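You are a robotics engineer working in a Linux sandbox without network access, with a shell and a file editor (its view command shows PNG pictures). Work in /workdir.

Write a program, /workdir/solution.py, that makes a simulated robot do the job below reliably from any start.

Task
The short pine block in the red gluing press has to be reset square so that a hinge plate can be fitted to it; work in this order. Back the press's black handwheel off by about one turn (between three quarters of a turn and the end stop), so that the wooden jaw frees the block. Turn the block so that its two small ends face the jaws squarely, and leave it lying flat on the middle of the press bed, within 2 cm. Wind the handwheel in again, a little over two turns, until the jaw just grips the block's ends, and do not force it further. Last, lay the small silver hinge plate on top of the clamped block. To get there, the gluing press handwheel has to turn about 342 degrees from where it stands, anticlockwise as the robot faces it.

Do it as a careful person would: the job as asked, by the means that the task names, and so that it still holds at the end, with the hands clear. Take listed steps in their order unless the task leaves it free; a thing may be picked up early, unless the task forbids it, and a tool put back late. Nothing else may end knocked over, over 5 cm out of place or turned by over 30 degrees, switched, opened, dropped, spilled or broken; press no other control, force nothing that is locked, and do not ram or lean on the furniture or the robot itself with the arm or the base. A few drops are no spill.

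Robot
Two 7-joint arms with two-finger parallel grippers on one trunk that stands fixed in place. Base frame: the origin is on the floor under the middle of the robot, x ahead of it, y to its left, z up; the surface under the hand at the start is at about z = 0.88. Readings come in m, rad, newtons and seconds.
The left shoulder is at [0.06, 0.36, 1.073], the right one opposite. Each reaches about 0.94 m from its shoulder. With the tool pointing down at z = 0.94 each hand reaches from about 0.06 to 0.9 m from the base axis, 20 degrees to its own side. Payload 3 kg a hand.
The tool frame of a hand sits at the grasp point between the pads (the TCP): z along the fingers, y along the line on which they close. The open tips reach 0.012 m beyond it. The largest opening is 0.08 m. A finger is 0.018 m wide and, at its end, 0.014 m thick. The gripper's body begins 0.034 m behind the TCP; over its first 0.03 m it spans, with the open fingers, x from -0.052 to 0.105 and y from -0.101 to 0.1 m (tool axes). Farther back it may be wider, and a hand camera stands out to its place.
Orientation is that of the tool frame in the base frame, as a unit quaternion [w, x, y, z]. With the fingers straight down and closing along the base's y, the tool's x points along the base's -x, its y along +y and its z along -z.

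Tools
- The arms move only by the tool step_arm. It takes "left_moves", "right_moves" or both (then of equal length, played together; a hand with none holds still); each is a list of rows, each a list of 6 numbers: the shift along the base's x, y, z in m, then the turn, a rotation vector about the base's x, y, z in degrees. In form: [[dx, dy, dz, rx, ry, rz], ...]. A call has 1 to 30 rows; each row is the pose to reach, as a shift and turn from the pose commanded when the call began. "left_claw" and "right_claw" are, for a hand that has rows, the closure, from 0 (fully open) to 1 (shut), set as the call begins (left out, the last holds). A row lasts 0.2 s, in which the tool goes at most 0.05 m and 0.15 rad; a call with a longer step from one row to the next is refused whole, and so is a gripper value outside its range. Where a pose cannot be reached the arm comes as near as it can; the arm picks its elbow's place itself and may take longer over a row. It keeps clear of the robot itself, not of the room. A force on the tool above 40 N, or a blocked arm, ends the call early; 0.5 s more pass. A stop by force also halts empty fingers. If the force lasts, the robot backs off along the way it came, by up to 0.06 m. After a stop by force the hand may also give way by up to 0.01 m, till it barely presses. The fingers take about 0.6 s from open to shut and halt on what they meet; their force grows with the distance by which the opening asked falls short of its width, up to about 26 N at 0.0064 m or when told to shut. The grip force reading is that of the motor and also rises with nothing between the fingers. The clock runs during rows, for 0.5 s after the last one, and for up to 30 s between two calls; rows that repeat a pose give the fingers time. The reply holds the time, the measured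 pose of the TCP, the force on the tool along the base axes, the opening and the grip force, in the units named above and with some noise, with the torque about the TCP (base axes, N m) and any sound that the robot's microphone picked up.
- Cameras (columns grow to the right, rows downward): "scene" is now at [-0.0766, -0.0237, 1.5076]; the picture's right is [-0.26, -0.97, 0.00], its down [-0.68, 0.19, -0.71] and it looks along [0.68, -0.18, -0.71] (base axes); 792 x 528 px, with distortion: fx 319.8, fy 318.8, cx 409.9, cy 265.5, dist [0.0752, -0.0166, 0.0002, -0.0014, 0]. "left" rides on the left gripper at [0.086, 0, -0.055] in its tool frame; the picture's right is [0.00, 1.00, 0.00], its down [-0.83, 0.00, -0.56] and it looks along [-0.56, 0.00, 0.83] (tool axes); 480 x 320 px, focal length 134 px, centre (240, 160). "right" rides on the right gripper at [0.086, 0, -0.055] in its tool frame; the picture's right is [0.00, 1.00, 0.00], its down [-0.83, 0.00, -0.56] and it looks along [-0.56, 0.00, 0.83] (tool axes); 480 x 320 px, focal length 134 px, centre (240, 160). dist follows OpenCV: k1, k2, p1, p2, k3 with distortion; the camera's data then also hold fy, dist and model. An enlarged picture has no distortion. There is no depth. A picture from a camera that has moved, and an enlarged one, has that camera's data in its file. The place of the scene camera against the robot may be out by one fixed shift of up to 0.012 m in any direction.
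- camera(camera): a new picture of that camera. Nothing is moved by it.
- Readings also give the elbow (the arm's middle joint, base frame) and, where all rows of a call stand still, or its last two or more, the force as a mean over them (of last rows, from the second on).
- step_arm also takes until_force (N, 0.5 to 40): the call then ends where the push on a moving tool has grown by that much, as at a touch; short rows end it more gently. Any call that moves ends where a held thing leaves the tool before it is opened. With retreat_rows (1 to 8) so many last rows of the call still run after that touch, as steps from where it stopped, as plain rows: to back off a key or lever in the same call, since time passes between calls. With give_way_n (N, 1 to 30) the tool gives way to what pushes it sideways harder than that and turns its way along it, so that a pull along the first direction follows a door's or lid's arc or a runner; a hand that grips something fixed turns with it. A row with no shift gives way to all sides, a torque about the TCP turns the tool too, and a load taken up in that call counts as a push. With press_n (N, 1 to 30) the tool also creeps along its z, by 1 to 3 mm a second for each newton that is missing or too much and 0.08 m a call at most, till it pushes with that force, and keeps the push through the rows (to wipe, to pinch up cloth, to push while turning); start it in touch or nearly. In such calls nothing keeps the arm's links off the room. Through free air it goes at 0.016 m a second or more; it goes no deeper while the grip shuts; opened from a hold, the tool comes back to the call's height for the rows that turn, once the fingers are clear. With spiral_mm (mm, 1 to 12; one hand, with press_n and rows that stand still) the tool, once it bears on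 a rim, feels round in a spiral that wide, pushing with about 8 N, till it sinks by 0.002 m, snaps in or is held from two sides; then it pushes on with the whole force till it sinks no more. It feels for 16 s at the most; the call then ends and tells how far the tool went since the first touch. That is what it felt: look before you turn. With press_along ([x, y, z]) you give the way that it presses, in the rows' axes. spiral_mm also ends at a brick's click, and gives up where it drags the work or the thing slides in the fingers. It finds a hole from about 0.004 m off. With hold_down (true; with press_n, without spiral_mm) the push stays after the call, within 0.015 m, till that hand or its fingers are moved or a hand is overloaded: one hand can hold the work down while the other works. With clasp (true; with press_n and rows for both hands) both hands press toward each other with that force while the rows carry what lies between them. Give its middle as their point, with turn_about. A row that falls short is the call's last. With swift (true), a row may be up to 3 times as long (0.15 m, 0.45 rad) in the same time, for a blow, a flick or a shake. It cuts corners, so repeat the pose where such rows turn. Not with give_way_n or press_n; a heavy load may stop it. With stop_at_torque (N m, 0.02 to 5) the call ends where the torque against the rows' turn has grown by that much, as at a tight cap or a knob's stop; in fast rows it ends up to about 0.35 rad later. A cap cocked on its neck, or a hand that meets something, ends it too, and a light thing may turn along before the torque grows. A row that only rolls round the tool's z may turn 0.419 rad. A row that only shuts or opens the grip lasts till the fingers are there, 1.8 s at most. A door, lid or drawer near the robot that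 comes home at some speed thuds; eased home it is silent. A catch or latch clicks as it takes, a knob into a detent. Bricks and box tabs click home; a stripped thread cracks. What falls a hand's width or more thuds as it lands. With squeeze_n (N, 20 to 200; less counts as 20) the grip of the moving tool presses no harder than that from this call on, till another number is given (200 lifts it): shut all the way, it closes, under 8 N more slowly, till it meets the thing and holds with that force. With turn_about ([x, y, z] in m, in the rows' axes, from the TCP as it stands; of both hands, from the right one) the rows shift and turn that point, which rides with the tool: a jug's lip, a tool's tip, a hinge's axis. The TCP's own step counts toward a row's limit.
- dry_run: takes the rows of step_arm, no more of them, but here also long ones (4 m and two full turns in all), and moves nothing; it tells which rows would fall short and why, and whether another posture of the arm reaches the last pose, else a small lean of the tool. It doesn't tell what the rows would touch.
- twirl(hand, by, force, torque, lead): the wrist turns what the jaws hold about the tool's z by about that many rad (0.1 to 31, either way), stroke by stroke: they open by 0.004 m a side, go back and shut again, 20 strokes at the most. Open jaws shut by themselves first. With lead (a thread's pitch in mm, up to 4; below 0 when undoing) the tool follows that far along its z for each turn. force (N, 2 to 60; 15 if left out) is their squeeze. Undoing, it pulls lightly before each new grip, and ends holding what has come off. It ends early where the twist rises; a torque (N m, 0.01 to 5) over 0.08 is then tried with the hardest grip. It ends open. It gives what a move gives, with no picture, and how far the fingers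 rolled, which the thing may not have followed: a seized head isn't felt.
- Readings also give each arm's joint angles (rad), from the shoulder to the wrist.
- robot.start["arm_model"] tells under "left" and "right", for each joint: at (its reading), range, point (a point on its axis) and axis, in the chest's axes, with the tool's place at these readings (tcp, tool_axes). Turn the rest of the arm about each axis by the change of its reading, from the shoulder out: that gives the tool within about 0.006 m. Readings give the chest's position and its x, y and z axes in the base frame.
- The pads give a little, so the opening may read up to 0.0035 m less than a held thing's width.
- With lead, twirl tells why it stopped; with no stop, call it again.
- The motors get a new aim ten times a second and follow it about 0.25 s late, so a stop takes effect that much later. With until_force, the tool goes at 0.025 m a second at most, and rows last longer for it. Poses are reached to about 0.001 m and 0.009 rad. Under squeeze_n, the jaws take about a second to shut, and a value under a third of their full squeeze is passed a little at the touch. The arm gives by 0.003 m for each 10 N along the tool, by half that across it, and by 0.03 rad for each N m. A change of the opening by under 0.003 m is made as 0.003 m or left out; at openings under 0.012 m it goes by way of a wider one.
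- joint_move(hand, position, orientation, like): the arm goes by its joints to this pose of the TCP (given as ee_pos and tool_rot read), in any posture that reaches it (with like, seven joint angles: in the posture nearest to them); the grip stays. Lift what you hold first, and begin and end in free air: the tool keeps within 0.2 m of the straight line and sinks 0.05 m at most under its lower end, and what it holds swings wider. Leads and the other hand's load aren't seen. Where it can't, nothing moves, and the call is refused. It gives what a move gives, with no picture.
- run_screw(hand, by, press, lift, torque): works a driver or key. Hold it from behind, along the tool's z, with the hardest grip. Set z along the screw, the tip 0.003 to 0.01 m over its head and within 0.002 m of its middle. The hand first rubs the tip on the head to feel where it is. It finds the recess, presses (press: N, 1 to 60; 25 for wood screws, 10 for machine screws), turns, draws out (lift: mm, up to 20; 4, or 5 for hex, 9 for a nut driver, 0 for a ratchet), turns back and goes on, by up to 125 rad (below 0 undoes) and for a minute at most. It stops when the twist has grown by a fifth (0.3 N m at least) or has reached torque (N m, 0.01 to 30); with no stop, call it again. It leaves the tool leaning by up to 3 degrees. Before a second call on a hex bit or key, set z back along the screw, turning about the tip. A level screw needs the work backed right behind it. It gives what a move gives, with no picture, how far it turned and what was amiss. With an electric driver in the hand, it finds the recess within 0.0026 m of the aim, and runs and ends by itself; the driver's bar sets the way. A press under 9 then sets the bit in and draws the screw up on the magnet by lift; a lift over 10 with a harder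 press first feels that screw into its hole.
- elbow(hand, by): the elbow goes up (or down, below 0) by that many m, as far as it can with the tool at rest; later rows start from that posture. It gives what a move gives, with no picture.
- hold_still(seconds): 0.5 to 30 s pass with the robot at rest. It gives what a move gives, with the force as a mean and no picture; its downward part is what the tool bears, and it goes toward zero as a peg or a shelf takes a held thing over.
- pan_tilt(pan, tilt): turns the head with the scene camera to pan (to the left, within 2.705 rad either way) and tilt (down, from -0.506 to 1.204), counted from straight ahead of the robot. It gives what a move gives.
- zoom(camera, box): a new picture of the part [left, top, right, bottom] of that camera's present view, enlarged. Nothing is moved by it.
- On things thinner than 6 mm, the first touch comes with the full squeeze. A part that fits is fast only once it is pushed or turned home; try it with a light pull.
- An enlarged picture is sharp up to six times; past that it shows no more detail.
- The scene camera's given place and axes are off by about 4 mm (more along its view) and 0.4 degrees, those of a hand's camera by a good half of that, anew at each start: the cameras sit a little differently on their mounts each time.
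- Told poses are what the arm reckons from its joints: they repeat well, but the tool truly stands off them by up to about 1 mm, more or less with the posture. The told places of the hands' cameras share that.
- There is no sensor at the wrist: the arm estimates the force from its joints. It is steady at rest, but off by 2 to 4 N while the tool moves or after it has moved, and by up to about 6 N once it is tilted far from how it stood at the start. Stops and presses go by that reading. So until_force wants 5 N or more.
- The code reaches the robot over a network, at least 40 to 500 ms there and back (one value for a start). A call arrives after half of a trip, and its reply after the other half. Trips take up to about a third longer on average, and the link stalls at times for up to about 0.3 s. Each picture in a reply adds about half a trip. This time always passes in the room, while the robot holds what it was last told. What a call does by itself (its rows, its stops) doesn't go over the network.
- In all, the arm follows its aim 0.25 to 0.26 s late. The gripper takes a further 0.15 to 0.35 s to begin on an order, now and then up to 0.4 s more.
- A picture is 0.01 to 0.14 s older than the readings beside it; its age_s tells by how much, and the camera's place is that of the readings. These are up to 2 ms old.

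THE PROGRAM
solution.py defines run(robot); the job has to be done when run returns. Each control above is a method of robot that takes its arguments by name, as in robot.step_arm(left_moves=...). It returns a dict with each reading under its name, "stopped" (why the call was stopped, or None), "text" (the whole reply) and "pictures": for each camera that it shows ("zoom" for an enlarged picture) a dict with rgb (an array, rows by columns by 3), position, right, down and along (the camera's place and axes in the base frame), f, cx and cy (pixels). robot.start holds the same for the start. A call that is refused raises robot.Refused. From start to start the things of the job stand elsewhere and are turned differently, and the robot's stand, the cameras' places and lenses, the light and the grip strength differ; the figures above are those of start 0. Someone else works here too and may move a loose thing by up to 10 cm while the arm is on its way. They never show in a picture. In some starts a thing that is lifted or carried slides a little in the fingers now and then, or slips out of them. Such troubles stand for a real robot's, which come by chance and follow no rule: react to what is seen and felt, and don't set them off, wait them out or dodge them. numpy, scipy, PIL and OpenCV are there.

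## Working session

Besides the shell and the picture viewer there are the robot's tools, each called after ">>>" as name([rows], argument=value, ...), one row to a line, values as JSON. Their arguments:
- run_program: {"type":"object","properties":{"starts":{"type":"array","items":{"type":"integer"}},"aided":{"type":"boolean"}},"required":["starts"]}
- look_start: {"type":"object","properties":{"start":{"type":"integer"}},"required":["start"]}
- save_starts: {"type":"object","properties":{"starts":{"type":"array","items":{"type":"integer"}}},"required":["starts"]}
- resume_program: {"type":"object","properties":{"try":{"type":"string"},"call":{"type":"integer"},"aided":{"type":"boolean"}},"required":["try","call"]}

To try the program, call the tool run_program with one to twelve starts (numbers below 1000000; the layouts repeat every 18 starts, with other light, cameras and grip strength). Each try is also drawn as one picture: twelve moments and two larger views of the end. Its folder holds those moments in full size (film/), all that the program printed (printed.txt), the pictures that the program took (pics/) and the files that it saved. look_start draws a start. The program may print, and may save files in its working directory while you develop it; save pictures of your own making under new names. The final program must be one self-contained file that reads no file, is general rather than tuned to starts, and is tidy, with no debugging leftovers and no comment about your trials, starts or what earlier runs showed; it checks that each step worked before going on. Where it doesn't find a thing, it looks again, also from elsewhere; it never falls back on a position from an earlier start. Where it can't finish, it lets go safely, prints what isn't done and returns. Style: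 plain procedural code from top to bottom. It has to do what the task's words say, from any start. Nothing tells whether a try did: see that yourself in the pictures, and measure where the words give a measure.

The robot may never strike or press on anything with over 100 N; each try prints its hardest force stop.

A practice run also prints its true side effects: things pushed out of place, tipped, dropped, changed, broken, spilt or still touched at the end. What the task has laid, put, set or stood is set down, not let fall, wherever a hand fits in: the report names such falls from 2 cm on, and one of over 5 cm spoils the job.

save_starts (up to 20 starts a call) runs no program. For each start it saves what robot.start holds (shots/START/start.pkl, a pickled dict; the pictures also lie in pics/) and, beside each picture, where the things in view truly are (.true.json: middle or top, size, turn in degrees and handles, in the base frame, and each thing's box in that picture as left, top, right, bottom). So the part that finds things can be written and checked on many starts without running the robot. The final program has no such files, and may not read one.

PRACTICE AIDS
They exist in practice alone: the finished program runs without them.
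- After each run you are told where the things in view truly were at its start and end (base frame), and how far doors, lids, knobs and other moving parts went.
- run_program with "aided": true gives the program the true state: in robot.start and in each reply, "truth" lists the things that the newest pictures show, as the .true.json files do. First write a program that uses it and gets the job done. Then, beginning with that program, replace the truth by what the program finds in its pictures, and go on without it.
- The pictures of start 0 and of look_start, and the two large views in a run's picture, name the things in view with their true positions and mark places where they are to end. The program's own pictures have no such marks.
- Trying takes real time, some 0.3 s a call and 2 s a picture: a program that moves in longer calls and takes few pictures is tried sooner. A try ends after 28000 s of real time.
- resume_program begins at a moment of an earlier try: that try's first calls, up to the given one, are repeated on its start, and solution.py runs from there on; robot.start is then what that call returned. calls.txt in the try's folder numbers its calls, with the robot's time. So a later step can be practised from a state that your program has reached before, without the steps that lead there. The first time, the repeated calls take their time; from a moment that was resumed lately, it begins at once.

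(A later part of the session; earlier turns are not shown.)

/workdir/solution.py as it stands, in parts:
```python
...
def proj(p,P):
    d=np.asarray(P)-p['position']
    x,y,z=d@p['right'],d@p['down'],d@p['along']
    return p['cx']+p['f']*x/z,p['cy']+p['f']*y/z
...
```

View /workdir/v/z.png

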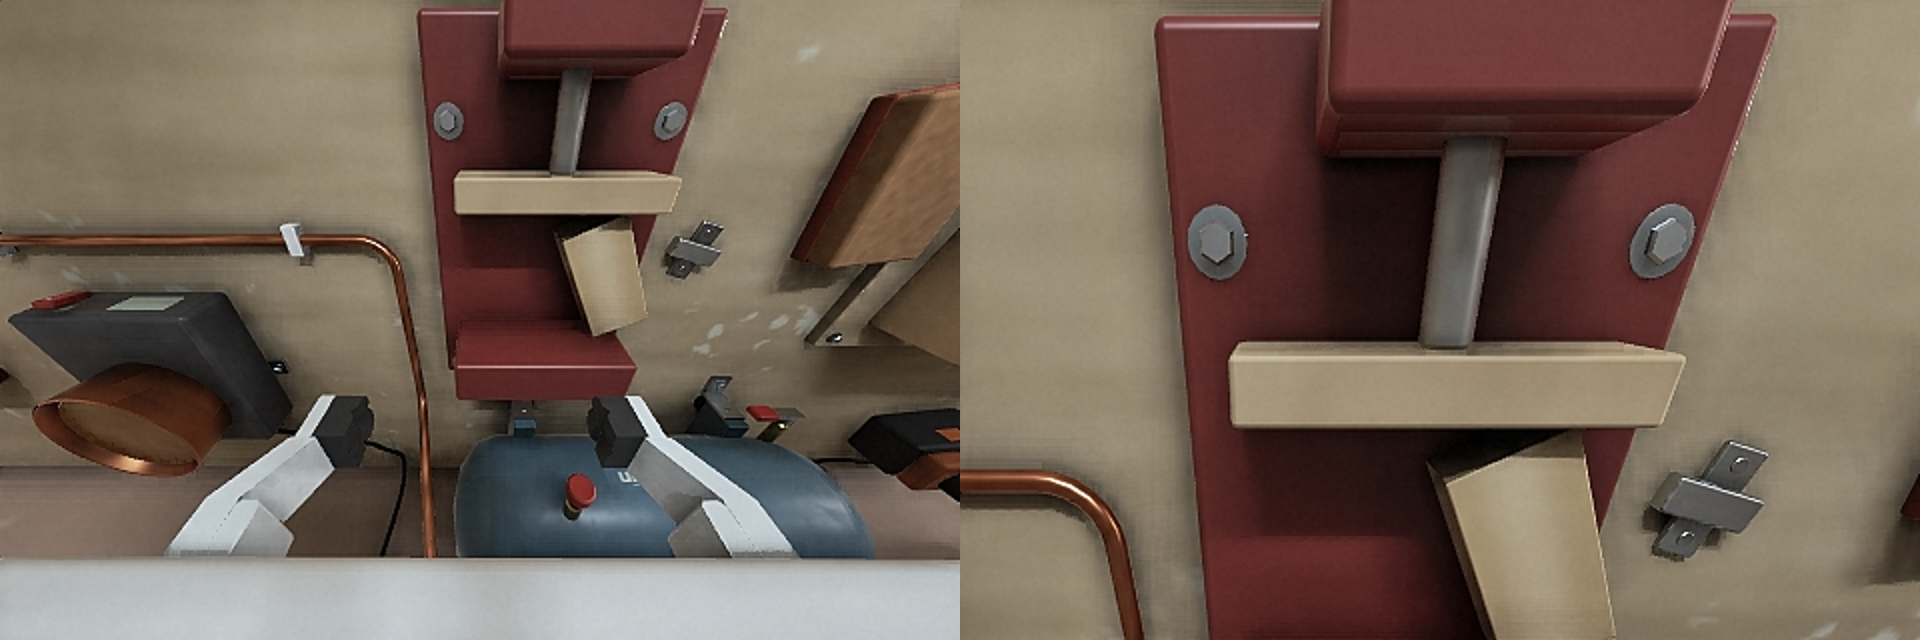

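View /workdir/runs/002_start0/film.png

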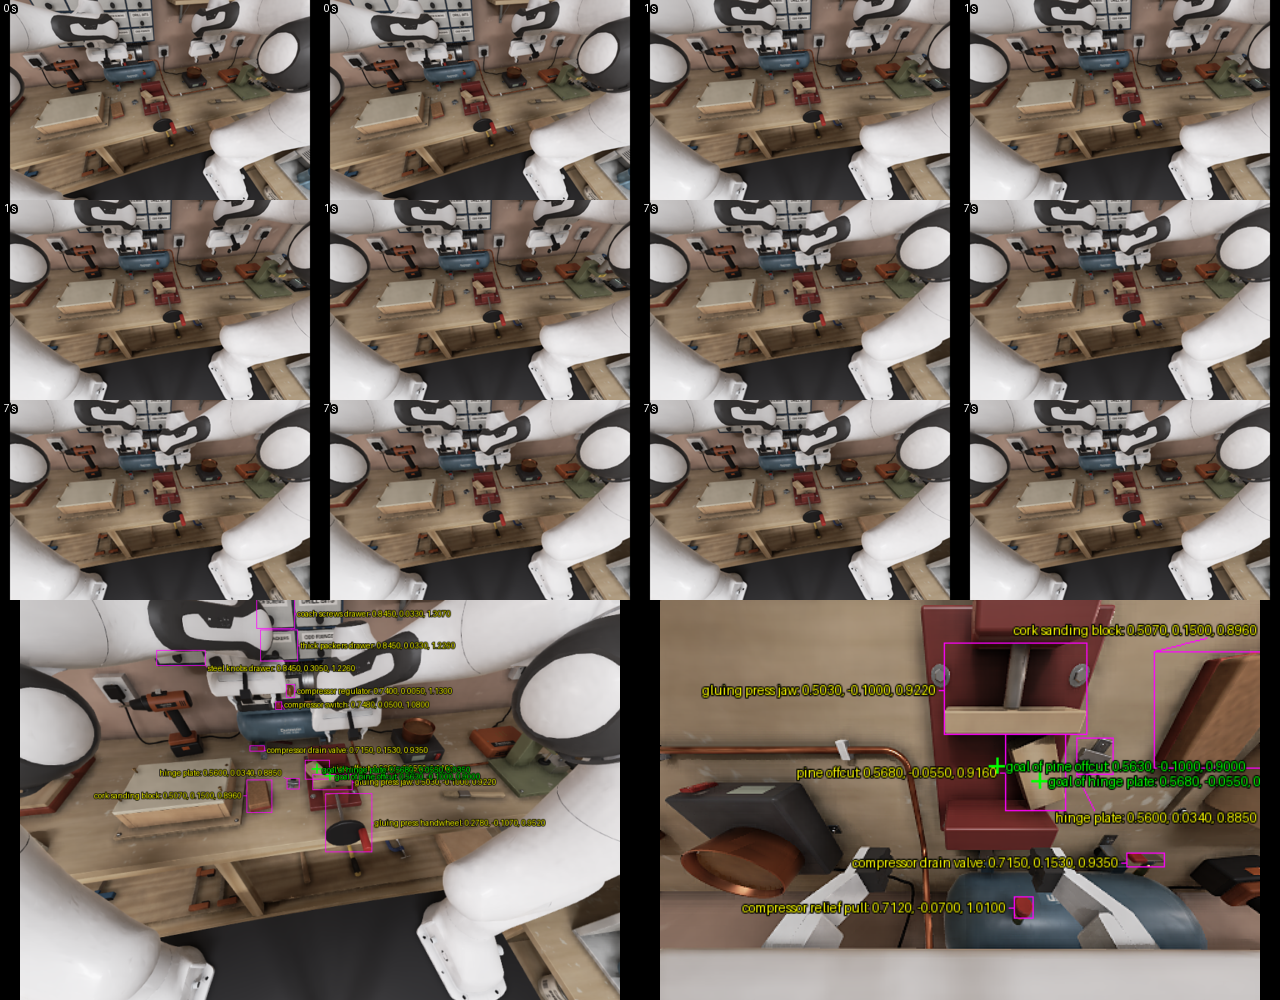

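```bash
cd /workdir; cat > dev.py <<'EOF'
import numpy as np, json, cv2, pickle, glob
from PIL import Image
def load(path):
    p=json.load(open(path.replace('.png','.json')))
    p={k:(np.array(v) if isinstance(v,list) else v) for k,v in p.items()}
    p['rgb']=np.array(Image.open(path).convert('RGB'))
    return p
def ray(p,u,v):
    return p['along']+p['right']*(u-p['cx'])/p['f']+p['down']*(v-p['cy'])/p['f']
def on(p,u,v,ax,val):
    d=ray(p,u,v); t=(val-p['position'][ax])/d[ax]
    return p['position']+t*d
def proj(p,P):
    d=np.asarray(P,float)-p['position']
    z=d@p['along']
    return np.stack([p['cx']+p['f']*(d@p['right'])/z,p['cy']+p['f']*(d@p['down'])/z],-1)
def tri(obs):
    A=np.zeros((3,3));b=np.zeros(3)
    for p,u,v in obs:
        d=ray(p,u,v);d/=np.linalg.norm(d);M=np.eye(3)-np.outer(d,d);A+=M;b+=M@p['position']
    return np.linalg.solve(A,b)
def montage(ims,cols,out,scale=1):
    h=max(i.shape[0] for i in ims);w=max(i.shape[1] for i in ims)
    rows=(len(ims)+cols-1)//cols
    W=np.zeros((rows*h,cols*w,3),np.uint8)
    for k,i in enumerate(ims): W[k//cols*h:k//cols*h+i.shape[0],k%cols*w:k%cols*w+i.shape[1]]=i
    if scale!=1: W=cv2.resize(W,None,fx=scale,fy=scale,interpolation=cv2.INTER_AREA)
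    Image.fromarray(W).save(out)
EOF
python3 -c "
from dev import *
np.set_printoptions(precision=4,suppress=True)
d='runs/002_start0/pics/'
a=load(d+'004_zoom.png');h=load(d+'009_zoom.png');g=load(d+'008_right.png');w=load(d+'003_zoom.png')
for n,u,v in [('base nl',280,447),('base nr',600,407),('base fl',239,120),('fixed bottom nr',503,160),('wood b nl',301,328),('wood b nr',536,302),('nut b nl',366,430),('nut b nr',519,413),('bolt',297,370),('bolt',556,341)]: print(n,on(a,u,v,2,0.9))
for n,u,v in [('base',98,8),('base',408,8),('bolt',129,121),('bolt',351,120),('nut',182,78),('nut',312,78)]: print(n,on(h,u,v,2,0.9))
print('wood top', tri([(a,295,254),(h,352,213)]),tri([(a,535,230),(h,136,213)]),tri([(a,297,281),(h,363,178)]),tri([(a,540,256),(h,134,177)]))
print('fixed top', tri([(a,264,100),(g,318,184)]),tri([(a,505,77),(g,228,184)]),tri([(a,261,60),(g,312,200)]),tri([(a,494,40),(g,229,200)]))
print('nut top', tri([(a,357,325),(h,370,52)]),tri([(a,514,308),(h,186,52)]))
print('block top', tri([(a,310,146),(g,297,167)]),tri([(a,247,175),(g,324,158)]),tri([(a,398,231),(h,244,240)]))
for u,v in [(0,345),(790,240),(0,375),(790,272),(0,405)]: print('edge',on(w,u,v,2,0.88))
for u,v in [(281,275),(420,348),(553,240),(420,187)]: print('wheel',on(w,u,v,0,0.273))
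for u,v in [(573,373),(543,375),(603,369),(537,240)]: print('handle',on(w,u,v,2,0.964))
"

```

```text
base nl [ 0.4247 -0.0244  0.9   ]
base nr [ 0.4264 -0.1929  0.9   ]
base fl [ 0.6943 -0.0248  0.9   ]
fixed bottom nr [ 0.631  -0.1812  0.9   ]
wood b nl [ 0.5075 -0.044   0.9   ]
wood b nr [ 0.5077 -0.1758  0.9   ]
nut b nl [ 0.4293 -0.0695  0.9   ]
nut b nr [ 0.4287 -0.1501  0.9   ]
bolt [ 0.4767 -0.0386  0.9   ]
bolt [ 0.4766 -0.1804  0.9   ]
base [ 0.4166 -0.1826  0.9   ]
base [ 0.4165 -0.0156  0.9   ]
bolt [ 0.4656 -0.1691  0.9   ]
bolt [ 0.465  -0.0269  0.9   ]
nut [ 0.4449 -0.136   0.9   ]
nut [ 0.4448 -0.0583  0.9   ]
wood top [ 0.5083 -0.0429  0.9561] [ 0.5086 -0.1672  0.9546] [ 0.4914 -0.042   0.9528] [ 0.491  -0.167   0.9518]
fixed top [ 0.609  -0.0386  0.9774] [ 0.5817 -0.1649  1.0018] [ 0.6388 -0.0399  0.9818] [ 0.5822 -0.1602  1.0249]
nut top [ 0.4449 -0.0666  0.9639] [ 0.4446 -0.1428  0.9636]
block top [ 0.5981 -0.0617  0.9515] [ 0.5834 -0.0244  0.948 ] [ 0.5254 -0.0991  0.9493]
edge [0.3121 0.0636 0.88  ]
edge [ 0.3129 -0.2864  0.88  ]
edge [0.2975 0.064  0.88  ]
edge [ 0.2966 -0.2807  0.88  ]
edge [0.2833 0.0644 0.88  ]
wheel [ 0.273  -0.053   0.9655]
wheel [ 0.273  -0.1097  0.8982]
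wheel [ 0.273  -0.1587  0.9654]
wheel [ 0.273  -0.1044  1.0109]
handle [ 0.2161 -0.1521  0.964 ]
handle [ 0.217  -0.1411  0.964 ]
handle [ 0.2161 -0.1633  0.964 ]
handle [ 0.2749 -0.153   0.964 ]
```

```bash
cd /workdir; cat > kin.py <<'EOF'
import numpy as np, pickle
from scipy.spatial.transform import Rotation as R
from scipy.optimize import least_squares
S=pickle.load(open('/workdir/shots/0/start.pkl','rb'))
def rot(a,t):
    x,y,z=a;c,s=np.cos(t),np.sin(t);K=np.array([[0,-z,y],[z,0,-x],[-y,x,0]])
    return np.eye(3)+s*K+(1-c)*K@K
def fk(hand,q,full=False):
    m=S['arm_model'][hand];M=np.eye(3);t=np.array(S['chest position'],float);pts=[];ax=[]
    for p,a,q0,qi in zip(m['point'],m['axis'],m['at'],q):
        p=np.array(p);a=np.array(a)/np.linalg.norm(a)
        pts.append(M@p+t);ax.append(M@a)
        Q=rot(a,qi-q0);t=t+M@(p-Q@p);M=M@Q
    P=M@np.array(m['tcp'])+t;A=M@np.array(m['tool_axes']).T
    return (P,A,np.array(pts),np.array(ax)) if full else (P,A)
def ik(hand,P,A,q0,w=0.002):
    rg=np.array(S['arm_model'][hand]['range'])
    def f(q):
        p,a=fk(hand,q);return np.r_[p-P,0.3*R.from_matrix(A.T@a).as_rotvec(),w*(q-q0)]
    r=least_squares(f,np.clip(q0,rg[:,0]+1e-3,rg[:,1]-1e-3),bounds=(rg[:,0],rg[:,1]))
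    return r.x,np.linalg.norm(r.fun[:6])
EOF
python3 -c "
from kin import *
np.set_printoptions(precision=2,suppress=True,linewidth=200)
rng=np.random.default_rng(0)
for hand in ['right','left']:
  rg=np.array(S['arm_model'][hand]['range'])
  for P in ([0.18,-0.1,0.95],[0.28,-0.05,0.95]):
    A=np.array([[0,0,-1.],[0,1,0],[1,0,0]]).T; A=np.stack([[0,0,-1.],[0,1,0],[1,0,0]],1)
    print(hand,P,np.linalg.det(A))
    sols=[]
    for k in range(40):
        q,e=ik(hand,np.array(P),A,rng.uniform(rg[:,0],rg[:,1])*0.7+0.3*rg.mean(1),1e-4)
        if e<2e-3:
            _,_,pts,_=fk(hand,q,True)
            if pts[3][2]>1.1 and abs(q[0])<1.8: sols.append((q,pts[3],pts[5]))
    for s in sols[:8]: print('  ',*s)
"

```

```text
right [0.18, -0.1, 0.95] 1.0
   [ 0.33  0.47  1.51  2.87 -1.39  2.08 -3.27] [ 0.17 -0.23  1.35] [-0.03 -0.11  1.04]
   [ 0.43 -0.51  1.61  2.94 -0.98  1.22 -3.55] [-0.12 -0.35  1.35] [-0.03 -0.14  1.03]
   [ 0.6  -1.25  1.89  3.02 -0.09  0.79  2.08] [-0.24 -0.47  1.15] [-0.03 -0.18  0.99]
   [ 0.37  0.13  1.53  2.89 -1.28  1.77 -3.34] [ 0.07 -0.27  1.39] [-0.03 -0.12  1.04]
   [ 1.34  0.    0.58  2.9  -1.23  1.65 -3.37] [ 0.03 -0.28  1.39] [-0.03 -0.12  1.04]
   [ 0.6  -1.25  1.89  3.02 -0.09  0.79  2.08] [-0.24 -0.47  1.15] [-0.03 -0.18  0.99]
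   [ 0.33  0.49  1.51  2.87 -1.4   2.09 -3.27] [ 0.18 -0.23  1.35] [-0.03 -0.11  1.04]
   [ 0.42  0.03  1.49  2.9  -1.25  1.68 -3.36] [ 0.04 -0.28  1.39] [-0.03 -0.12  1.04]
right [0.28, -0.05, 0.95] 1.0
   [ 1.08  0.08  0.44  2.8  -1.63  1.59 -3.41] [ 0.08 -0.26  1.38] [ 0.07 -0.07  1.03]
   [ 1.72  0.07 -0.19  2.8  -1.61  1.55 -3.41] [ 0.06 -0.26  1.38] [ 0.07 -0.07  1.03]
left [0.18, -0.1, 0.95] 1.0
   [-0.03 -1.34  1.83  2.44 -0.34  0.76  2.08] [-0.25  0.27  1.12] [-0.03 -0.02  0.99]
   [ 1.    0.51  0.8   2.32 -1.57  1.97 -3.56] [0.12 0.16 1.32] [-0.03 -0.06  1.03]
   [ 1.46  0.38  0.33  2.32 -1.45  1.76 -3.57] [0.06 0.17 1.34] [-0.03 -0.06  1.03]
   [-0.03 -1.34  1.83  2.44 -0.34  0.76  2.08] [-0.25  0.27  1.12] [-0.03 -0.02  0.99]
   [ 1.42  0.39  0.37  2.32 -1.46  1.77 -3.57] [0.06 0.17 1.34] [-0.03 -0.06  1.03]
   [-0.02 -1.36  1.83  2.44 -0.3   0.76  2.05] [-0.25  0.27  1.12] [-0.03 -0.02  0.99]
   [-0.03 -1.34  1.83  2.44 -0.34  0.76  2.08] [-0.25  0.27  1.12] [-0.03 -0.02  0.99]
left [0.28, -0.05, 0.95] 1.0
   [ 0.87  0.32  0.67  2.51 -1.7   1.73 -3.53] [0.13 0.2  1.35] [ 0.07 -0.02  1.03]
   [ 1.02  0.29  0.52  2.51 -1.67  1.69 -3.53] [0.11 0.2  1.35] [ 0.07 -0.02  1.03]
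   [ 1.05  0.29  0.49  2.51 -1.67  1.68 -3.53] [0.11 0.2  1.36] [ 0.07 -0.02  1.03]
   [ 1.43  0.26  0.11  2.51 -1.62  1.58 -3.52] [0.07 0.2  1.36] [ 0.07 -0.02  1.03]
   [ 0.6   0.42  0.94  2.52 -1.77  1.86 -3.55] [0.17 0.21 1.34] [ 0.07 -0.02  1.03]
   [ 0.89  0.32  0.65  2.51 -1.69  1.72 -3.53] [0.12 0.2  1.35] [ 0.07 -0.02  1.03]
   [-0.51 -0.55  2.04  2.52 -1.37  1.13 -3.55] [-0.08  0.2   1.32] [ 0.07 -0.01  1.03]
   [ 1.27  0.26  0.27  2.51 -1.64  1.62 -3.52] [0.09 0.2  1.36] [ 0.07 -0.02  1.03]
```

```bash
cd /workdir; cat > lib0.py <<'EOF'
import numpy as np, pickle
from scipy.spatial.transform import Rotation as R
np.set_printoptions(precision=4,suppress=True,linewidth=200)
ST={}
def note(r):
    for h in ('left','right'):
        if h+'_ee_pos' in r:
            q=r[h+'_tool_rot']
            ST[h]=(np.array(r[h+'_ee_pos']),R.from_quat([q[1],q[2],q[3],q[0]]))
            ST['r']=r
    return r
def ori(yaw=0,pitch=0,roll=0):
    return R.from_euler('z',yaw,degrees=True)*R.from_euler('y',-pitch,degrees=True)*R.from_euler('x',roll,degrees=True)*R.from_quat([0,1,0,0])
def rows_to(p0,r0,pts,step=0.04,ang=0.13):
    rows=[];pp,rr=p0,r0
    for p,r in pts:
        p=np.array(p,float);dv=(r*rr.inv()).as_rotvec()
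        n=max(1,int(np.ceil(np.linalg.norm(p-pp)/step)),int(np.ceil(np.linalg.norm(dv)/ang)))
        for i in range(1,n+1):
            rows.append((pp+(p-pp)*i/n,R.from_rotvec(dv*i/n)*rr))
        pp,rr=p,r
    return rows
CMD={}
def go(robot,h,pts,claw=None,step=0.04,ang=0.13,hold=0,**kw):
    if h not in CMD: CMD[h]=ST[h]
    rows=rows_to(*CMD[h],pts,step,ang); rows+=[rows[-1]]*hold
    while rows:
        part,rows=rows[:24],rows[24:]
        p0,r0=CMD[h]
        a={h+'_moves':[list(map(float,p-p0))+list(map(float,(r*r0.inv()).as_rotvec(degrees=True))) for p,r in part]}
        if claw is not None: a[h+'_claw']=claw
        r=note(robot.step_arm(**a,**kw))
        CMD[h]=part[-1]
        if r['stopped']:
            print('STOP',r['stopped']);CMD[h]=ST[h];break
    return r
def show(h,tag=''):
    r=ST['r'];p,q=ST[h]
    print(tag,r['time_s'],p,'err',(p-CMD[h][0])*1000,(q*CMD[h][1].inv()).as_rotvec(degrees=True),'F',r[h+'_ft_force'],r[h+'_ft_torque'],'gap',r[h+'_finger_gap'],r[h+'_grasp_force'],r[h+'_joint angles'])
def truth(r):
    return {t['name']:t for t in r['truth']}
def proj(p,P):
    d=np.asarray(P)-p['position']
    x,y,z=d@p['right'],d@p['down'],d@p['along']
    return p['cx']+p['f']*x/z,p['cy']+p['f']*y/z
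EOF
cat lib0.py > solution.py; cat >> solution.py <<'EOF'
def run(robot):
    note(robot.start)
    def snap(h,box=None):
        robot.camera(camera=h)
        if box: robot.zoom(camera=h,box=box)
    go(robot,'left',[([0.55,0.2,1.15],ori(0,0))]);show('left')
    go(robot,'left',[([0.55,0.2,1.08],ori(0,-10))]);show('left');snap('left',[60,40,360,240])
    go(robot,'left',[([0.5,0.12,1.08],ori(0,15))]);show('left');snap('left',[90,40,390,240])
    go(robot,'left',[([0.45,0.3,1.15],ori(0,15))]);show('left');snap('left',[90,40,390,240])
    go(robot,'left',[([0.40,0.35,1.2],ori(0,0))]);show('left')
    go(robot,'right',[([0.58,-0.1,1.1],ori(0,-10))]);show('right');snap('right',[120,10,360,170])
    go(robot,'right',[([0.5,-0.1,1.1],ori(0,0))]);show('right');snap('right',[120,40,360,200])
    go(robot,'right',[([0.5,-0.2,1.08],ori(60,0))]);show('right');snap('right',[120,40,360,200])
    go(robot,'right',[([0.3,-0.15,1.12],ori(0,0))]);show('right');snap('right',[120,20,360,180])
    go(robot,'right',[([0.2,-0.143,1.05],ori(0,45))]);show('right');snap('right',[120,100,360,260])
    robot.camera(camera='scene')
    go(robot,'right',[([0.19,-0.143,0.99],ori(0,45))]);show('right');snap('right',[120,60,360,220])
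    robot.camera(camera='scene')
EOF
```

```text
(no output)
```

>>> run_program(starts=[0], aided=true)

```text
start 0: the program ran to its end; ended at 32 s after 31 calls; force stops 0; side effects: none; picture: runs/003_start0/film.png
truly, at the start (base frame, m): gluing press handwheel middle [0.278, -0.107, 0.952], turned to 432.0 degrees (shut 0.0, open 1080.0); pine offcut middle [0.568, -0.055, 0.916], turned 26.0 degrees; gluing press bed top [0.563, -0.1, 0.9], turned -90.0 degrees; hinge plate middle [0.56, 0.034, 0.885], turned -105.0 degrees; compressor gauge needle middle [0.732, 0.149, 1.131], turned to -0.0 degrees (shut 0.0, open 270.0); compressor switch middle [0.748, 0.05, 1.08], turned to -7.0 degrees (shut -7.0, open 7.0); compressor regulator middle [0.74, 0.005, 1.13], turned to -0.0 degrees (shut 0.0, open 180.0); back right screw middle [0.59, 0.239, 0.967], turned to 1800.0 degrees (shut 0.0, open 1800.0); compressor drain valve middle [0.715, 0.153, 0.935], turned to -0.0 degrees (shut 0.0, open 90.0); compressor relief pull middle [0.712, -0.07, 1.01], slid to -0.0 (shut 0.0, open 0.008); thick packers drawer middle [0.845, 0.033, 1.226], slid to -0.0 (shut 0.0, open 0.13); glue pot switch middle [0.596, -0.518, 0.906], turned to -7.0 degrees (shut -7.0, open 7.0); coach screws drawer middle [0.845, 0.033, 1.307], slid to 0.0 (shut 0.0, open 0.13); compressor fan middle [0.825, -0.096, 1.12], turned to 0.0 degrees (shut 0.0, open 360.0); cork sanding block middle [0.507, 0.15, 0.896], turned 8.0 degrees; steel knobs drawer middle [0.845, 0.305, 1.226], slid to 0.0 (shut 0.0, open 0.13)
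truly, at the end (base frame, m): gluing press handwheel middle [0.278, -0.107, 0.952], turned to 432.0 degrees (shut 0.0, open 1080.0); pine offcut middle [0.568, -0.055, 0.916], turned 26.0 degrees; gluing press bed top [0.563, -0.1, 0.9], turned -90.0 degrees; hinge plate middle [0.56, 0.034, 0.885], turned -105.0 degrees; front right screw middle [0.47, 0.239, 0.982], turned to 0.0 degrees (shut 0.0, open 1800.0); front left screw middle [0.47, 0.501, 0.982], turned to 0.0 degrees (shut 0.0, open 1800.0); gluing press jaw middle [0.503, -0.1, 0.922], slid to 0.012 (shut 0.0, open 0.03); cork sanding block middle [0.507, 0.15, 0.896], turned 8.0 degrees; drill driver direction switch middle [0.811, 0.427, 1.116], turned to 7.0 degrees (shut -7.0, open 7.0); drill driver chuck middle [0.798, 0.5, 1.082], turned to 0.0 degrees (shut 0.0, open 360.0); steel knobs drawer middle [0.845, 0.305, 1.226], slid to 0.0 (shut 0.0, open 0.13); drill driver trigger middle [0.808, 0.442, 1.039], slid to -0.0 (shut 0.0, open 0.004); drill driver middle [0.813, 0.415, 1.022], turned 100.0 degrees
truly, parts that move: gluing press handwheel turns from 0 (shut) to 1080 (open) degrees: 432 at the start, 432 to 432 on the way, 432 at the end; compressor gauge needle turns from 0 (shut) to 270 (open) degrees: -0 at the start, -0 to -0 on the way, -0 at the end; compressor switch turns from -7 (shut) to 7 (open) degrees: -7 at the start, -7 to -7 on the way, -7 at the end; compressor regulator turns from 0 (shut) to 180 (open) degrees: -0 at the start, -0 to -0 on the way, -0 at the end; back right screw turns from 0 (shut) to 1800 (open) degrees: 1800 at the start, 1800 to 1800 on the way, 1800 at the end; compressor drain valve turns from 0 (shut) to 90 (open) degrees: -0 at the start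, -0 to -0 on the way, -0 at the end; compressor relief pull slides from 0 (shut) to 8 (open) mm: -0 at the start, -0 to -0 on the way, -0 at the end; thick packers drawer slides from 0 (shut) to 130 (open) mm: -0 at the start, -0 to -0 on the way, -0 at the end
 2.2 [0.5506 0.2    1.1496] err [ 0.6  0.  -0.4] [0. 0. 0.] F [1.6, 0.5, 1.6] [0.13, 0.11, -0.34] gap 0.0801 0.1 [0.281, -0.141, 0.033, 2.028, 0.005, 1.255, 0.312]
 4.1 [0.5501 0.1997 1.0803] err [ 0.1 -0.3  0.3] [ 0.1142 -0.0158 -0.01  ] F [0.5, 0.4, 0.5] [0.13, -0.07, -0.09] gap 0.0801 0.1 [0.274, -0.005, 0.024, 2.021, 0.052, 1.293, 0.281]
 6.3 [0.5001 0.12   1.0798] err [ 0.1  0.  -0.2] [0.2122 0.1816 0.1435] F [0.5, -0.3, 0.2] [0.22, 0.21, -0.11] gap 0.0801 0.0 [0.342, -0.253, 0.182, 2.391, -0.122, 0.78, 0.604]
 8.7 [0.4495 0.2995 1.1503] err [-0.5 -0.5  0.3] [-0.2122  0.0681 -0.1435] F [-1.2, -1.7, 1.6] [0.2, 0.0, -0.14] gap 0.0801 0.2 [0.25, -0.681, -0.07, 2.569, -0.105, 0.997, 0.232]
 10.8 [0.4001 0.3502 1.1999] err [ 0.1  0.2 -0.1] [ 0.     -0.2292  0.2292] F [1.0, -0.1, 1.6] [0.12, 0.11, -0.2] gap 0.0801 0.0 [0.241, -0.707, -0.154, 2.381, -0.101, 1.459, 0.138]
 13.3 [ 0.5797 -0.0997  1.0999] err [-0.3  0.3 -0.1] [-0.01   -0.13   -0.1142] F [-2.0, 0.7, 0.2] [-0.13, -0.28, 0.19] gap 0.0801 0.0 [0.148, 0.187, 0.318, 1.737, 0.019, 1.382, 0.461]
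 15.9 [ 0.5    -0.1     1.0997] err [ 0.   0.  -0.3] [ 0.2292  0.     -0.1146] F [-0.7, 2.9, 1.6] [-0.41, -0.11, 0.08] gap 0.0801 0.1 [0.175, -0.14, 0.344, 2.145, 0.056, 1.126, 0.494]
 19.9 [ 0.5002 -0.2011  1.0795] err [ 0.2 -1.1 -0.5] [0.2557 0.0153 0.1006] F [-1.6, 1.0, 1.3] [-0.22, -0.11, 0.07] gap 0.0801 0.1 [0.194, -0.248, 0.143, 2.318, 0.045, 1.068, -0.738]
 23.9 [ 0.3003 -0.1501  1.1199] err [ 0.3 -0.1 -0.1] [0.2292 0.1146 0.1146] F [-0.9, 0.1, 0.7] [-0.11, -0.25, -0.04] gap 0.0801 0.1 [0.188, -0.852, 0.422, 2.616, 0.325, 1.342, 0.4]
 28.6 [ 0.2025 -0.1425  1.0528] err [2.5 0.5 2.8] [0.     1.2057 0.    ] F [-0.6, -0.1, 1.9] [-0.09, 0.18, -0.13] gap 0.0801 0.1 [2.143, -1.307, -0.511, 3.033, -1.164, 1.787, 2.072]
 30.6 [ 0.2025 -0.1424  1.0507] err [12.5  0.6 60.7] [-0.1059  1.312  -0.0439] F [-0.7, 1.1, 2.3] [-0.33, 0.23, -0.18] gap 0.0801 0.1 [2.14, -1.302, -0.517, 3.035, -1.166, 1.784, 2.073]
```

```bash
cd /workdir; ls runs/003_start0/pics/*.png | xargs -n1 basename | tr '\n' ' '; python3 -c "
from dev import *
d='runs/003_start0/pics/'
fs=sorted(glob.glob(d+'*zoom.png'))
ims=[cv2.resize(load(f)['rgb'],(660,440),interpolation=cv2.INTER_CUBIC) for f in fs]
montage(ims,3,'v/z.png')
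fs=sorted(glob.glob(d+'*scene.png'))[1:]
montage([load(f)['rgb'] for f in fs],2,'v/z2.png')
"

```

```text
000_left.png 000_right.png 000_scene.png 003_left.png 004_zoom.png 007_left.png 008_zoom.png 010_left.png 011_zoom.png 015_right.png 016_zoom.png 018_right.png 019_zoom.png 022_right.png 023_zoom.png 025_right.png 026_zoom.png 029_right.png 030_zoom.png 031_scene.png 033_right.png 034_zoom.png 035_scene.png 
```

View /workdir/v/z.png

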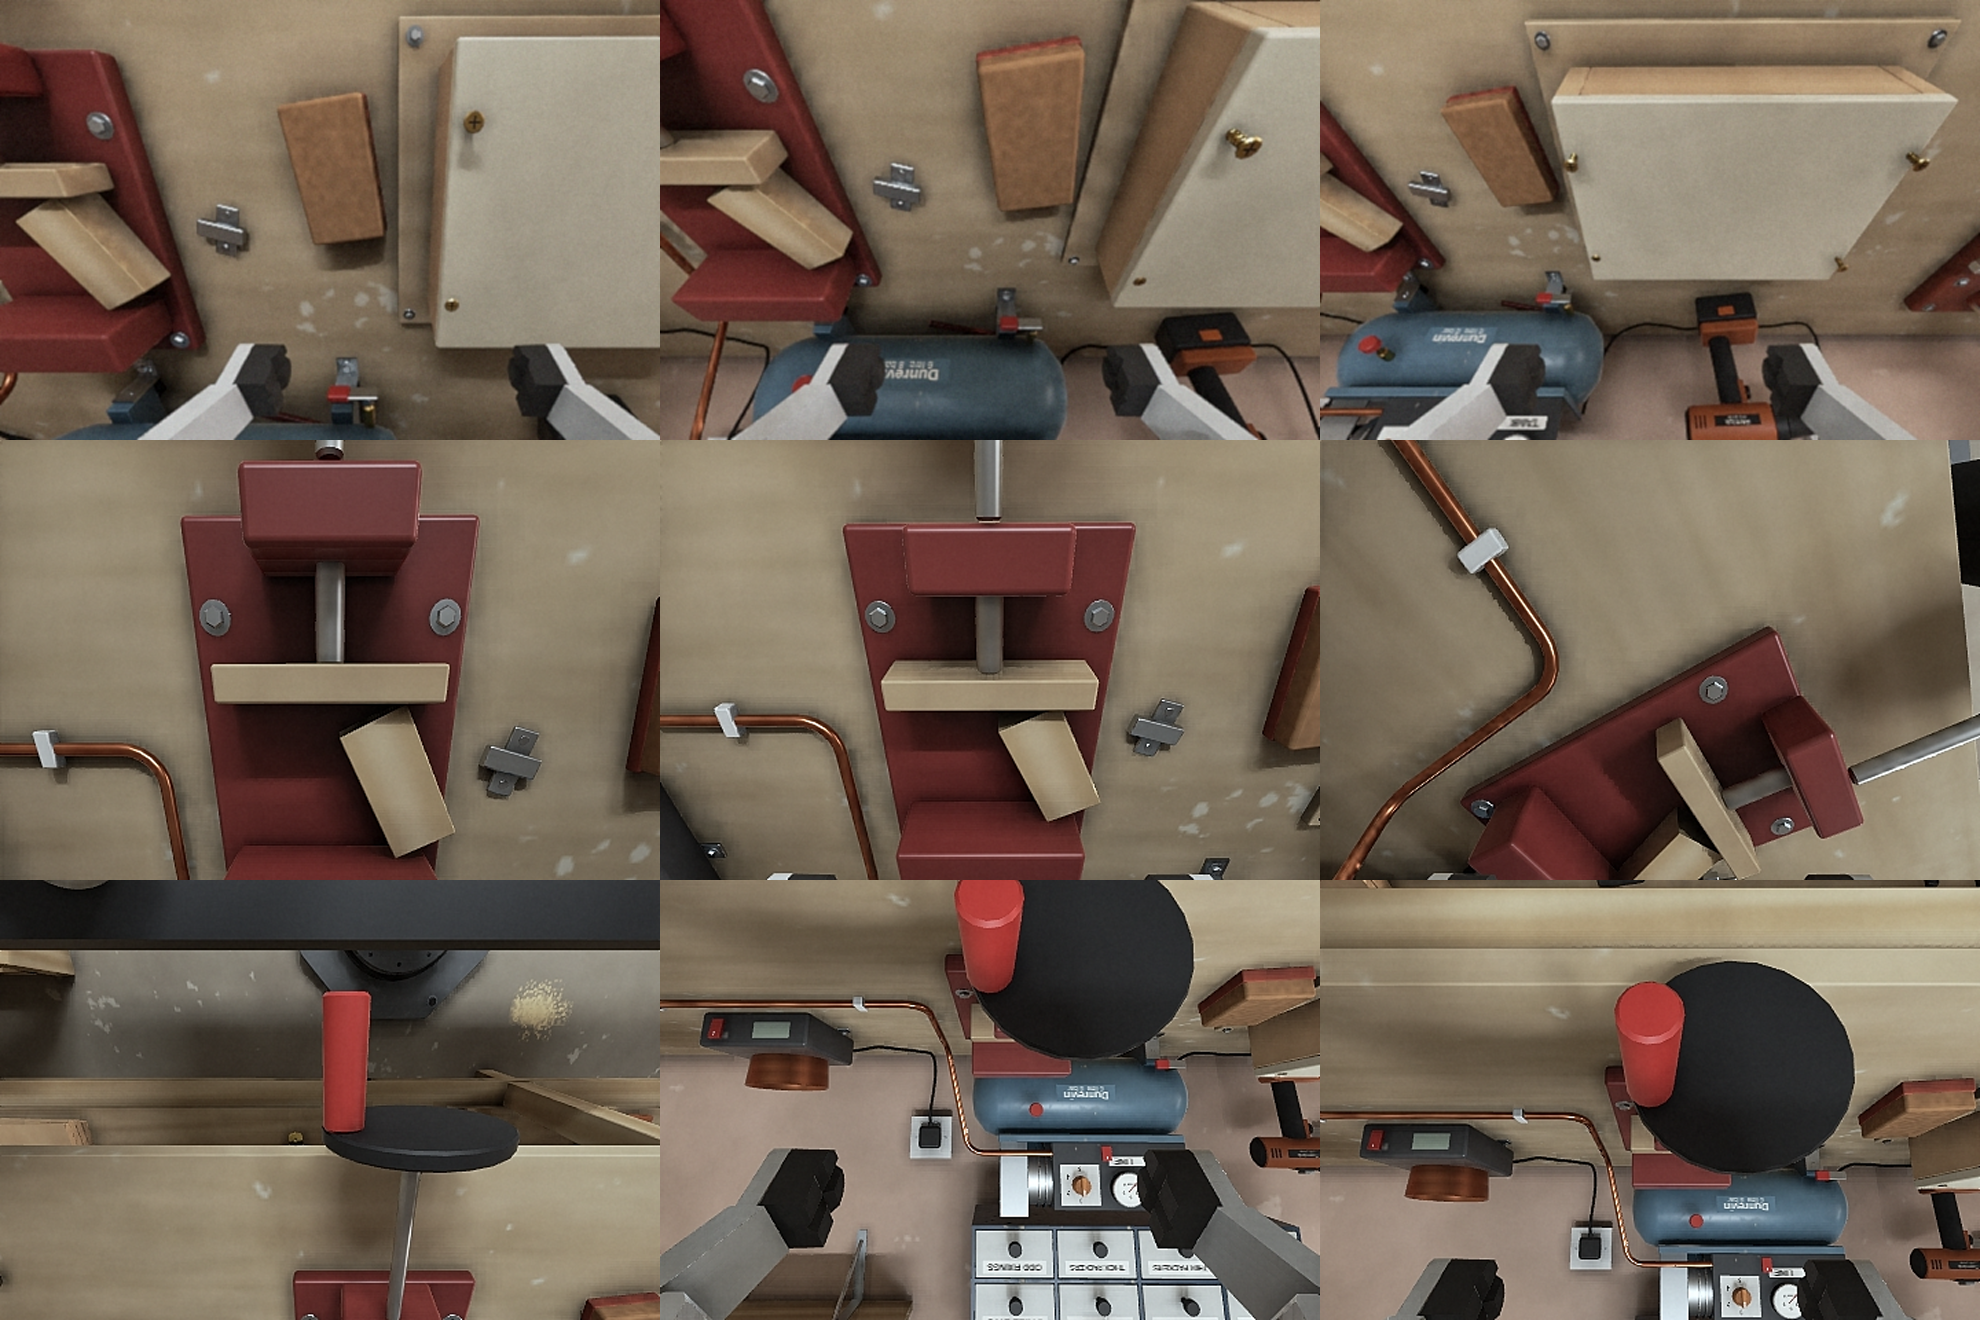

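View /workdir/v/z2.png

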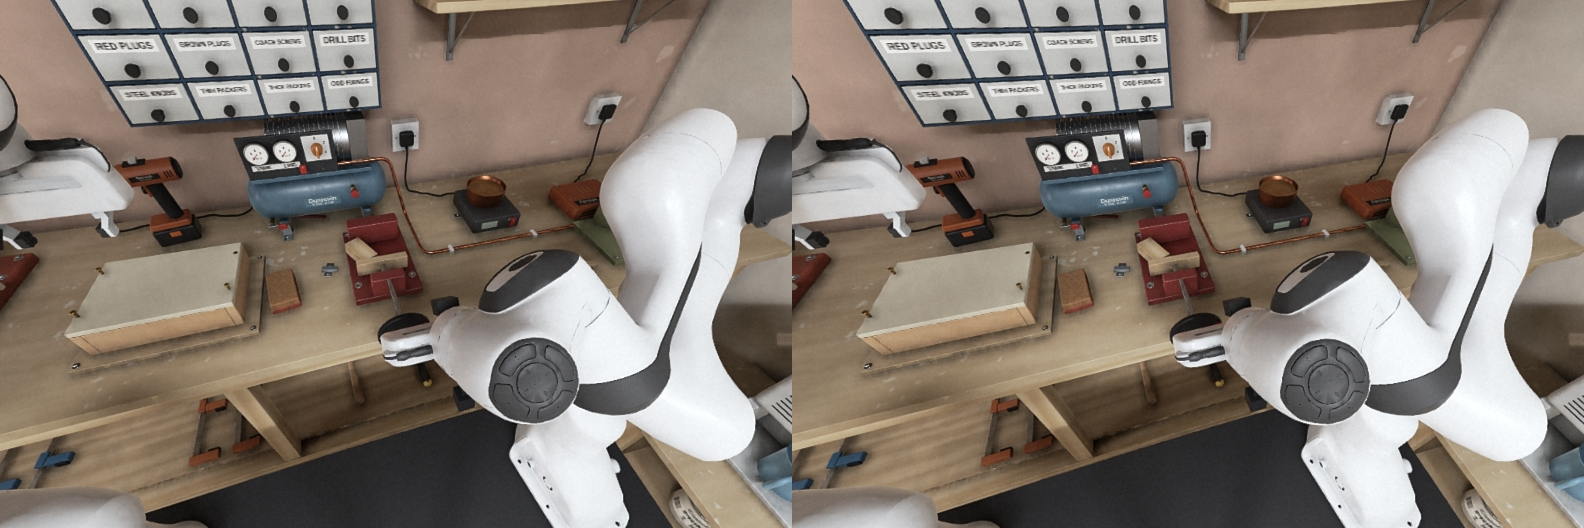

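```bash
cd /workdir; python3 -c "
from dev import *
np.set_printoptions(precision=4,suppress=True)
d='runs/003_start0/pics/'
P=[load(f) for f in sorted(glob.glob(d+'*zoom.png'))]
def o(u,v):
    k=int(v//440)*3+int(u//660); return (P[k],(u%660+.5)*480/660-.5,(v%440+.5)*480/660-.5)
def T(n,*pts): print(n,tri([o(*p) for p in pts]))
def O(n,p,ax,val): print(n,on(*o(*p),ax,val))
T('wood top far right',(214,703),(886,710),(1659,762))
T('wood top far left',(446,702),(1094,710))
T('wood top near right',(212,665),(882,680),(1657,731))
T('wood top near left',(449,664),(1098,680))
T('nut top far right',(244,541),(908,594),(1796,735))
T('nut top far left',(418,541),(1071,594),(1822,836))
T('nut top near right',(239,462),(904,526),(1828,720))
T('fixed top near left',(1084,856),(129,345),(833,307))
T('fixed top near right',(898,856),(674,301))
T('block top',(341,735),(1000,729),(17,219),(710,199))
T('block top',(454,832),(1099,802),(151,279))
T('base',(181,517),(844,524),(1770,628))
T('base',(479,516),(1135,523),(110,54))
O('base far',(204,345),2,.9);O('base far',(880,280),2,.9);O('base far',(1461,800),2,.9)
O('fixed foot',(240,846),2,.9);O('fixed foot',(425,846),2,.9);O('fixed foot',(905,802),2,.9)
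O('nut foot',(267,574),2,.9);O('nut foot',(394,574),2,.9)
O('wood foot',(896,661),2,.9);O('wood foot',(1083,661),2,.9)
T('box top',(457,37),(1268,28),(1553,98))
T('box top',(436,346),(1115,304),(1592,279))
T('box base',(399,17),(1525,21))
T('box base',(400,323),(1062,264))
T('screw',(473,122),(1243,143),(1573,160))
T('cork',(278,107),(977,57),(1443,101))
T('cork',(364,95),(1083,48),(1508,96))
T('valve red',(328,393),(998,323),(1537,297))
T('valve end',(379,394),(1043,324),(1573,299))
T('foot',(346,359),(1006,290),(1553,273))
T('pipe clip',(45,745),(727,716),(1482,550))
T('handle end',(346,993),(989,901),(1649,1010))
for p in [(1193,950),(1090,1058),(1854,1068),(1750,962),(1750,1172)]: O('wheel',p,0,0.274)
for p in [(324,1137),(518,1137),(323,995),(370,995),(345,1130)]: O('top',p,2,0.95 if p[1]>1135 else .964)
for p in [(420,1107),(420,1159),(420,1171)]: O('top',p,1,-0.1)
O('edge',(100,1146),2,.88);O('edge',(100,1156),2,.88)
for p in [(484,746),(541,762),(535,779),(479,763)]: O('plate bar',p,2,.89)
for p in [(517,727),(540,733),(506,798),(485,792)]: O('plate wing',p,2,.884)
"

```

```text
wood top far right [ 0.5132 -0.1636  0.9425]
wood top far left [ 0.5128 -0.0332  0.9425]
wood top near right [ 0.5011 -0.1702  0.9219]
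wood top near left [ 0.4936 -0.0337  0.9418]
nut top far right [ 0.4407 -0.1406  0.9462]
nut top far left [ 0.444  -0.0577  0.9504]
nut top near right [ 0.4151 -0.1396  0.9439]
fixed top near left [ 0.6365 -0.0242  0.9546]
fixed top near right [ 0.6284 -0.1689  0.9581]
block top [ 0.5354 -0.0909  0.9275]
block top [ 0.5962 -0.0115  0.9246]
base [ 0.4167 -0.1854  0.8895]
base [ 0.4175 -0.0107  0.8875]
base far [ 0.6802 -0.0018  0.9   ]
base far [ 0.6744 -0.007   0.9   ]
base far [ 0.6837 -0.1866  0.9   ]
fixed foot [ 0.6197 -0.1697  0.9   ]
fixed foot [ 0.6199 -0.0235  0.9   ]
fixed foot [ 0.6205 -0.1736  0.9   ]
nut foot [ 0.444  -0.1358  0.9   ]
nut foot [ 0.444  -0.0604  0.9   ]
wood foot [ 0.4952 -0.1633  0.9   ]
wood foot [ 0.4956 -0.0337  0.9   ]
box top [0.4307 0.2329 0.9613]
box top [0.6265 0.232  0.966 ]
box base [0.4018 0.2031 0.8881]
box base [0.6628 0.2048 0.8854]
screw [0.4707 0.2417 0.9748]
cork [0.4577 0.112  0.8941]
cork [0.451  0.1764 0.9007]
valve red [0.7175 0.1312 0.9303]
valve end [0.7175 0.1845 0.9325]
foot [0.7201 0.1426 0.8801]
pipe clip [ 0.5453 -0.3088  0.8861]
handle end [ 0.2058 -0.1418  0.9635]
wheel [ 0.274  -0.0394  0.9471]
wheel [ 0.274  -0.0942  1.0023]
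wheel [ 0.274  -0.0395  0.9494]
wheel [ 0.274  -0.0883  0.8885]
wheel [ 0.274  -0.0944  1.0022]
top [ 0.2743 -0.1526  0.95  ]
top [ 0.2741 -0.037   0.95  ]
top [ 0.2066 -0.1525  0.964 ]
top [ 0.2065 -0.1308  0.964 ]
top [ 0.2668 -0.1408  0.964 ]
top [ 0.2557 -0.1     0.9595]
top [ 0.2791 -0.1     0.9755]
top [ 0.2846 -0.1     0.9792]
edge [ 0.3003 -0.3305  0.88  ]
edge [ 0.3082 -0.3332  0.88  ]
plate bar [0.5447 0.0142 0.89  ]
plate bar [0.5563 0.0586 0.89  ]
plate bar [0.569  0.0571 0.89  ]
plate bar [0.557  0.0125 0.89  ]
plate wing [0.5321 0.0385 0.884 ]
plate wing [0.5363 0.0563 0.884 ]
plate wing [0.5855 0.0409 0.884 ]
plate wing [0.5807 0.0234 0.884 ]
```

```bash
cd /workdir; cat lib0.py > solution.py; cat >> solution.py <<'EOF'
def ang(robot):
    t=truth(robot.camera(camera='scene'))
    return t.get('gluing press handwheel',{}).get('now')
def run(robot):
    note(robot.start)
    pv=np.array(truth(robot.start)['gluing press handwheel']['pivot'])
    def H(a,x=-0.05): 
        a=np.radians(a); return pv+[x,-0.045*np.sin(a),0.045*np.cos(a)]
    go(robot,'right',[([0.5,-0.45,1.15],ori(0,0))])
    go(robot,'left',[([0.35,0.0,1.15],ori(0,20)),(H(72)+[-0.02,0,0.08],ori(0,45))]);show('left')
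    go(robot,'left',[(H(72),ori(0,45))],claw=0.4);show('left')
    robot.camera(camera='left')
    go(robot,'left',[(H(72),ori(0,45))],claw=1,hold=3);show('left')
    robot.camera(camera='left')
    for a in range(62,-130,-20):
        r=go(robot,'left',[(H(a+b),ori(0,45)) for b in (5,0)]);show('left',a)
        print('   ',truth(r).get('gluing press handwheel',{}).get('now'))
    robot.camera(camera='left')
    print(ang(robot))
EOF
```

```text
(no output)
```

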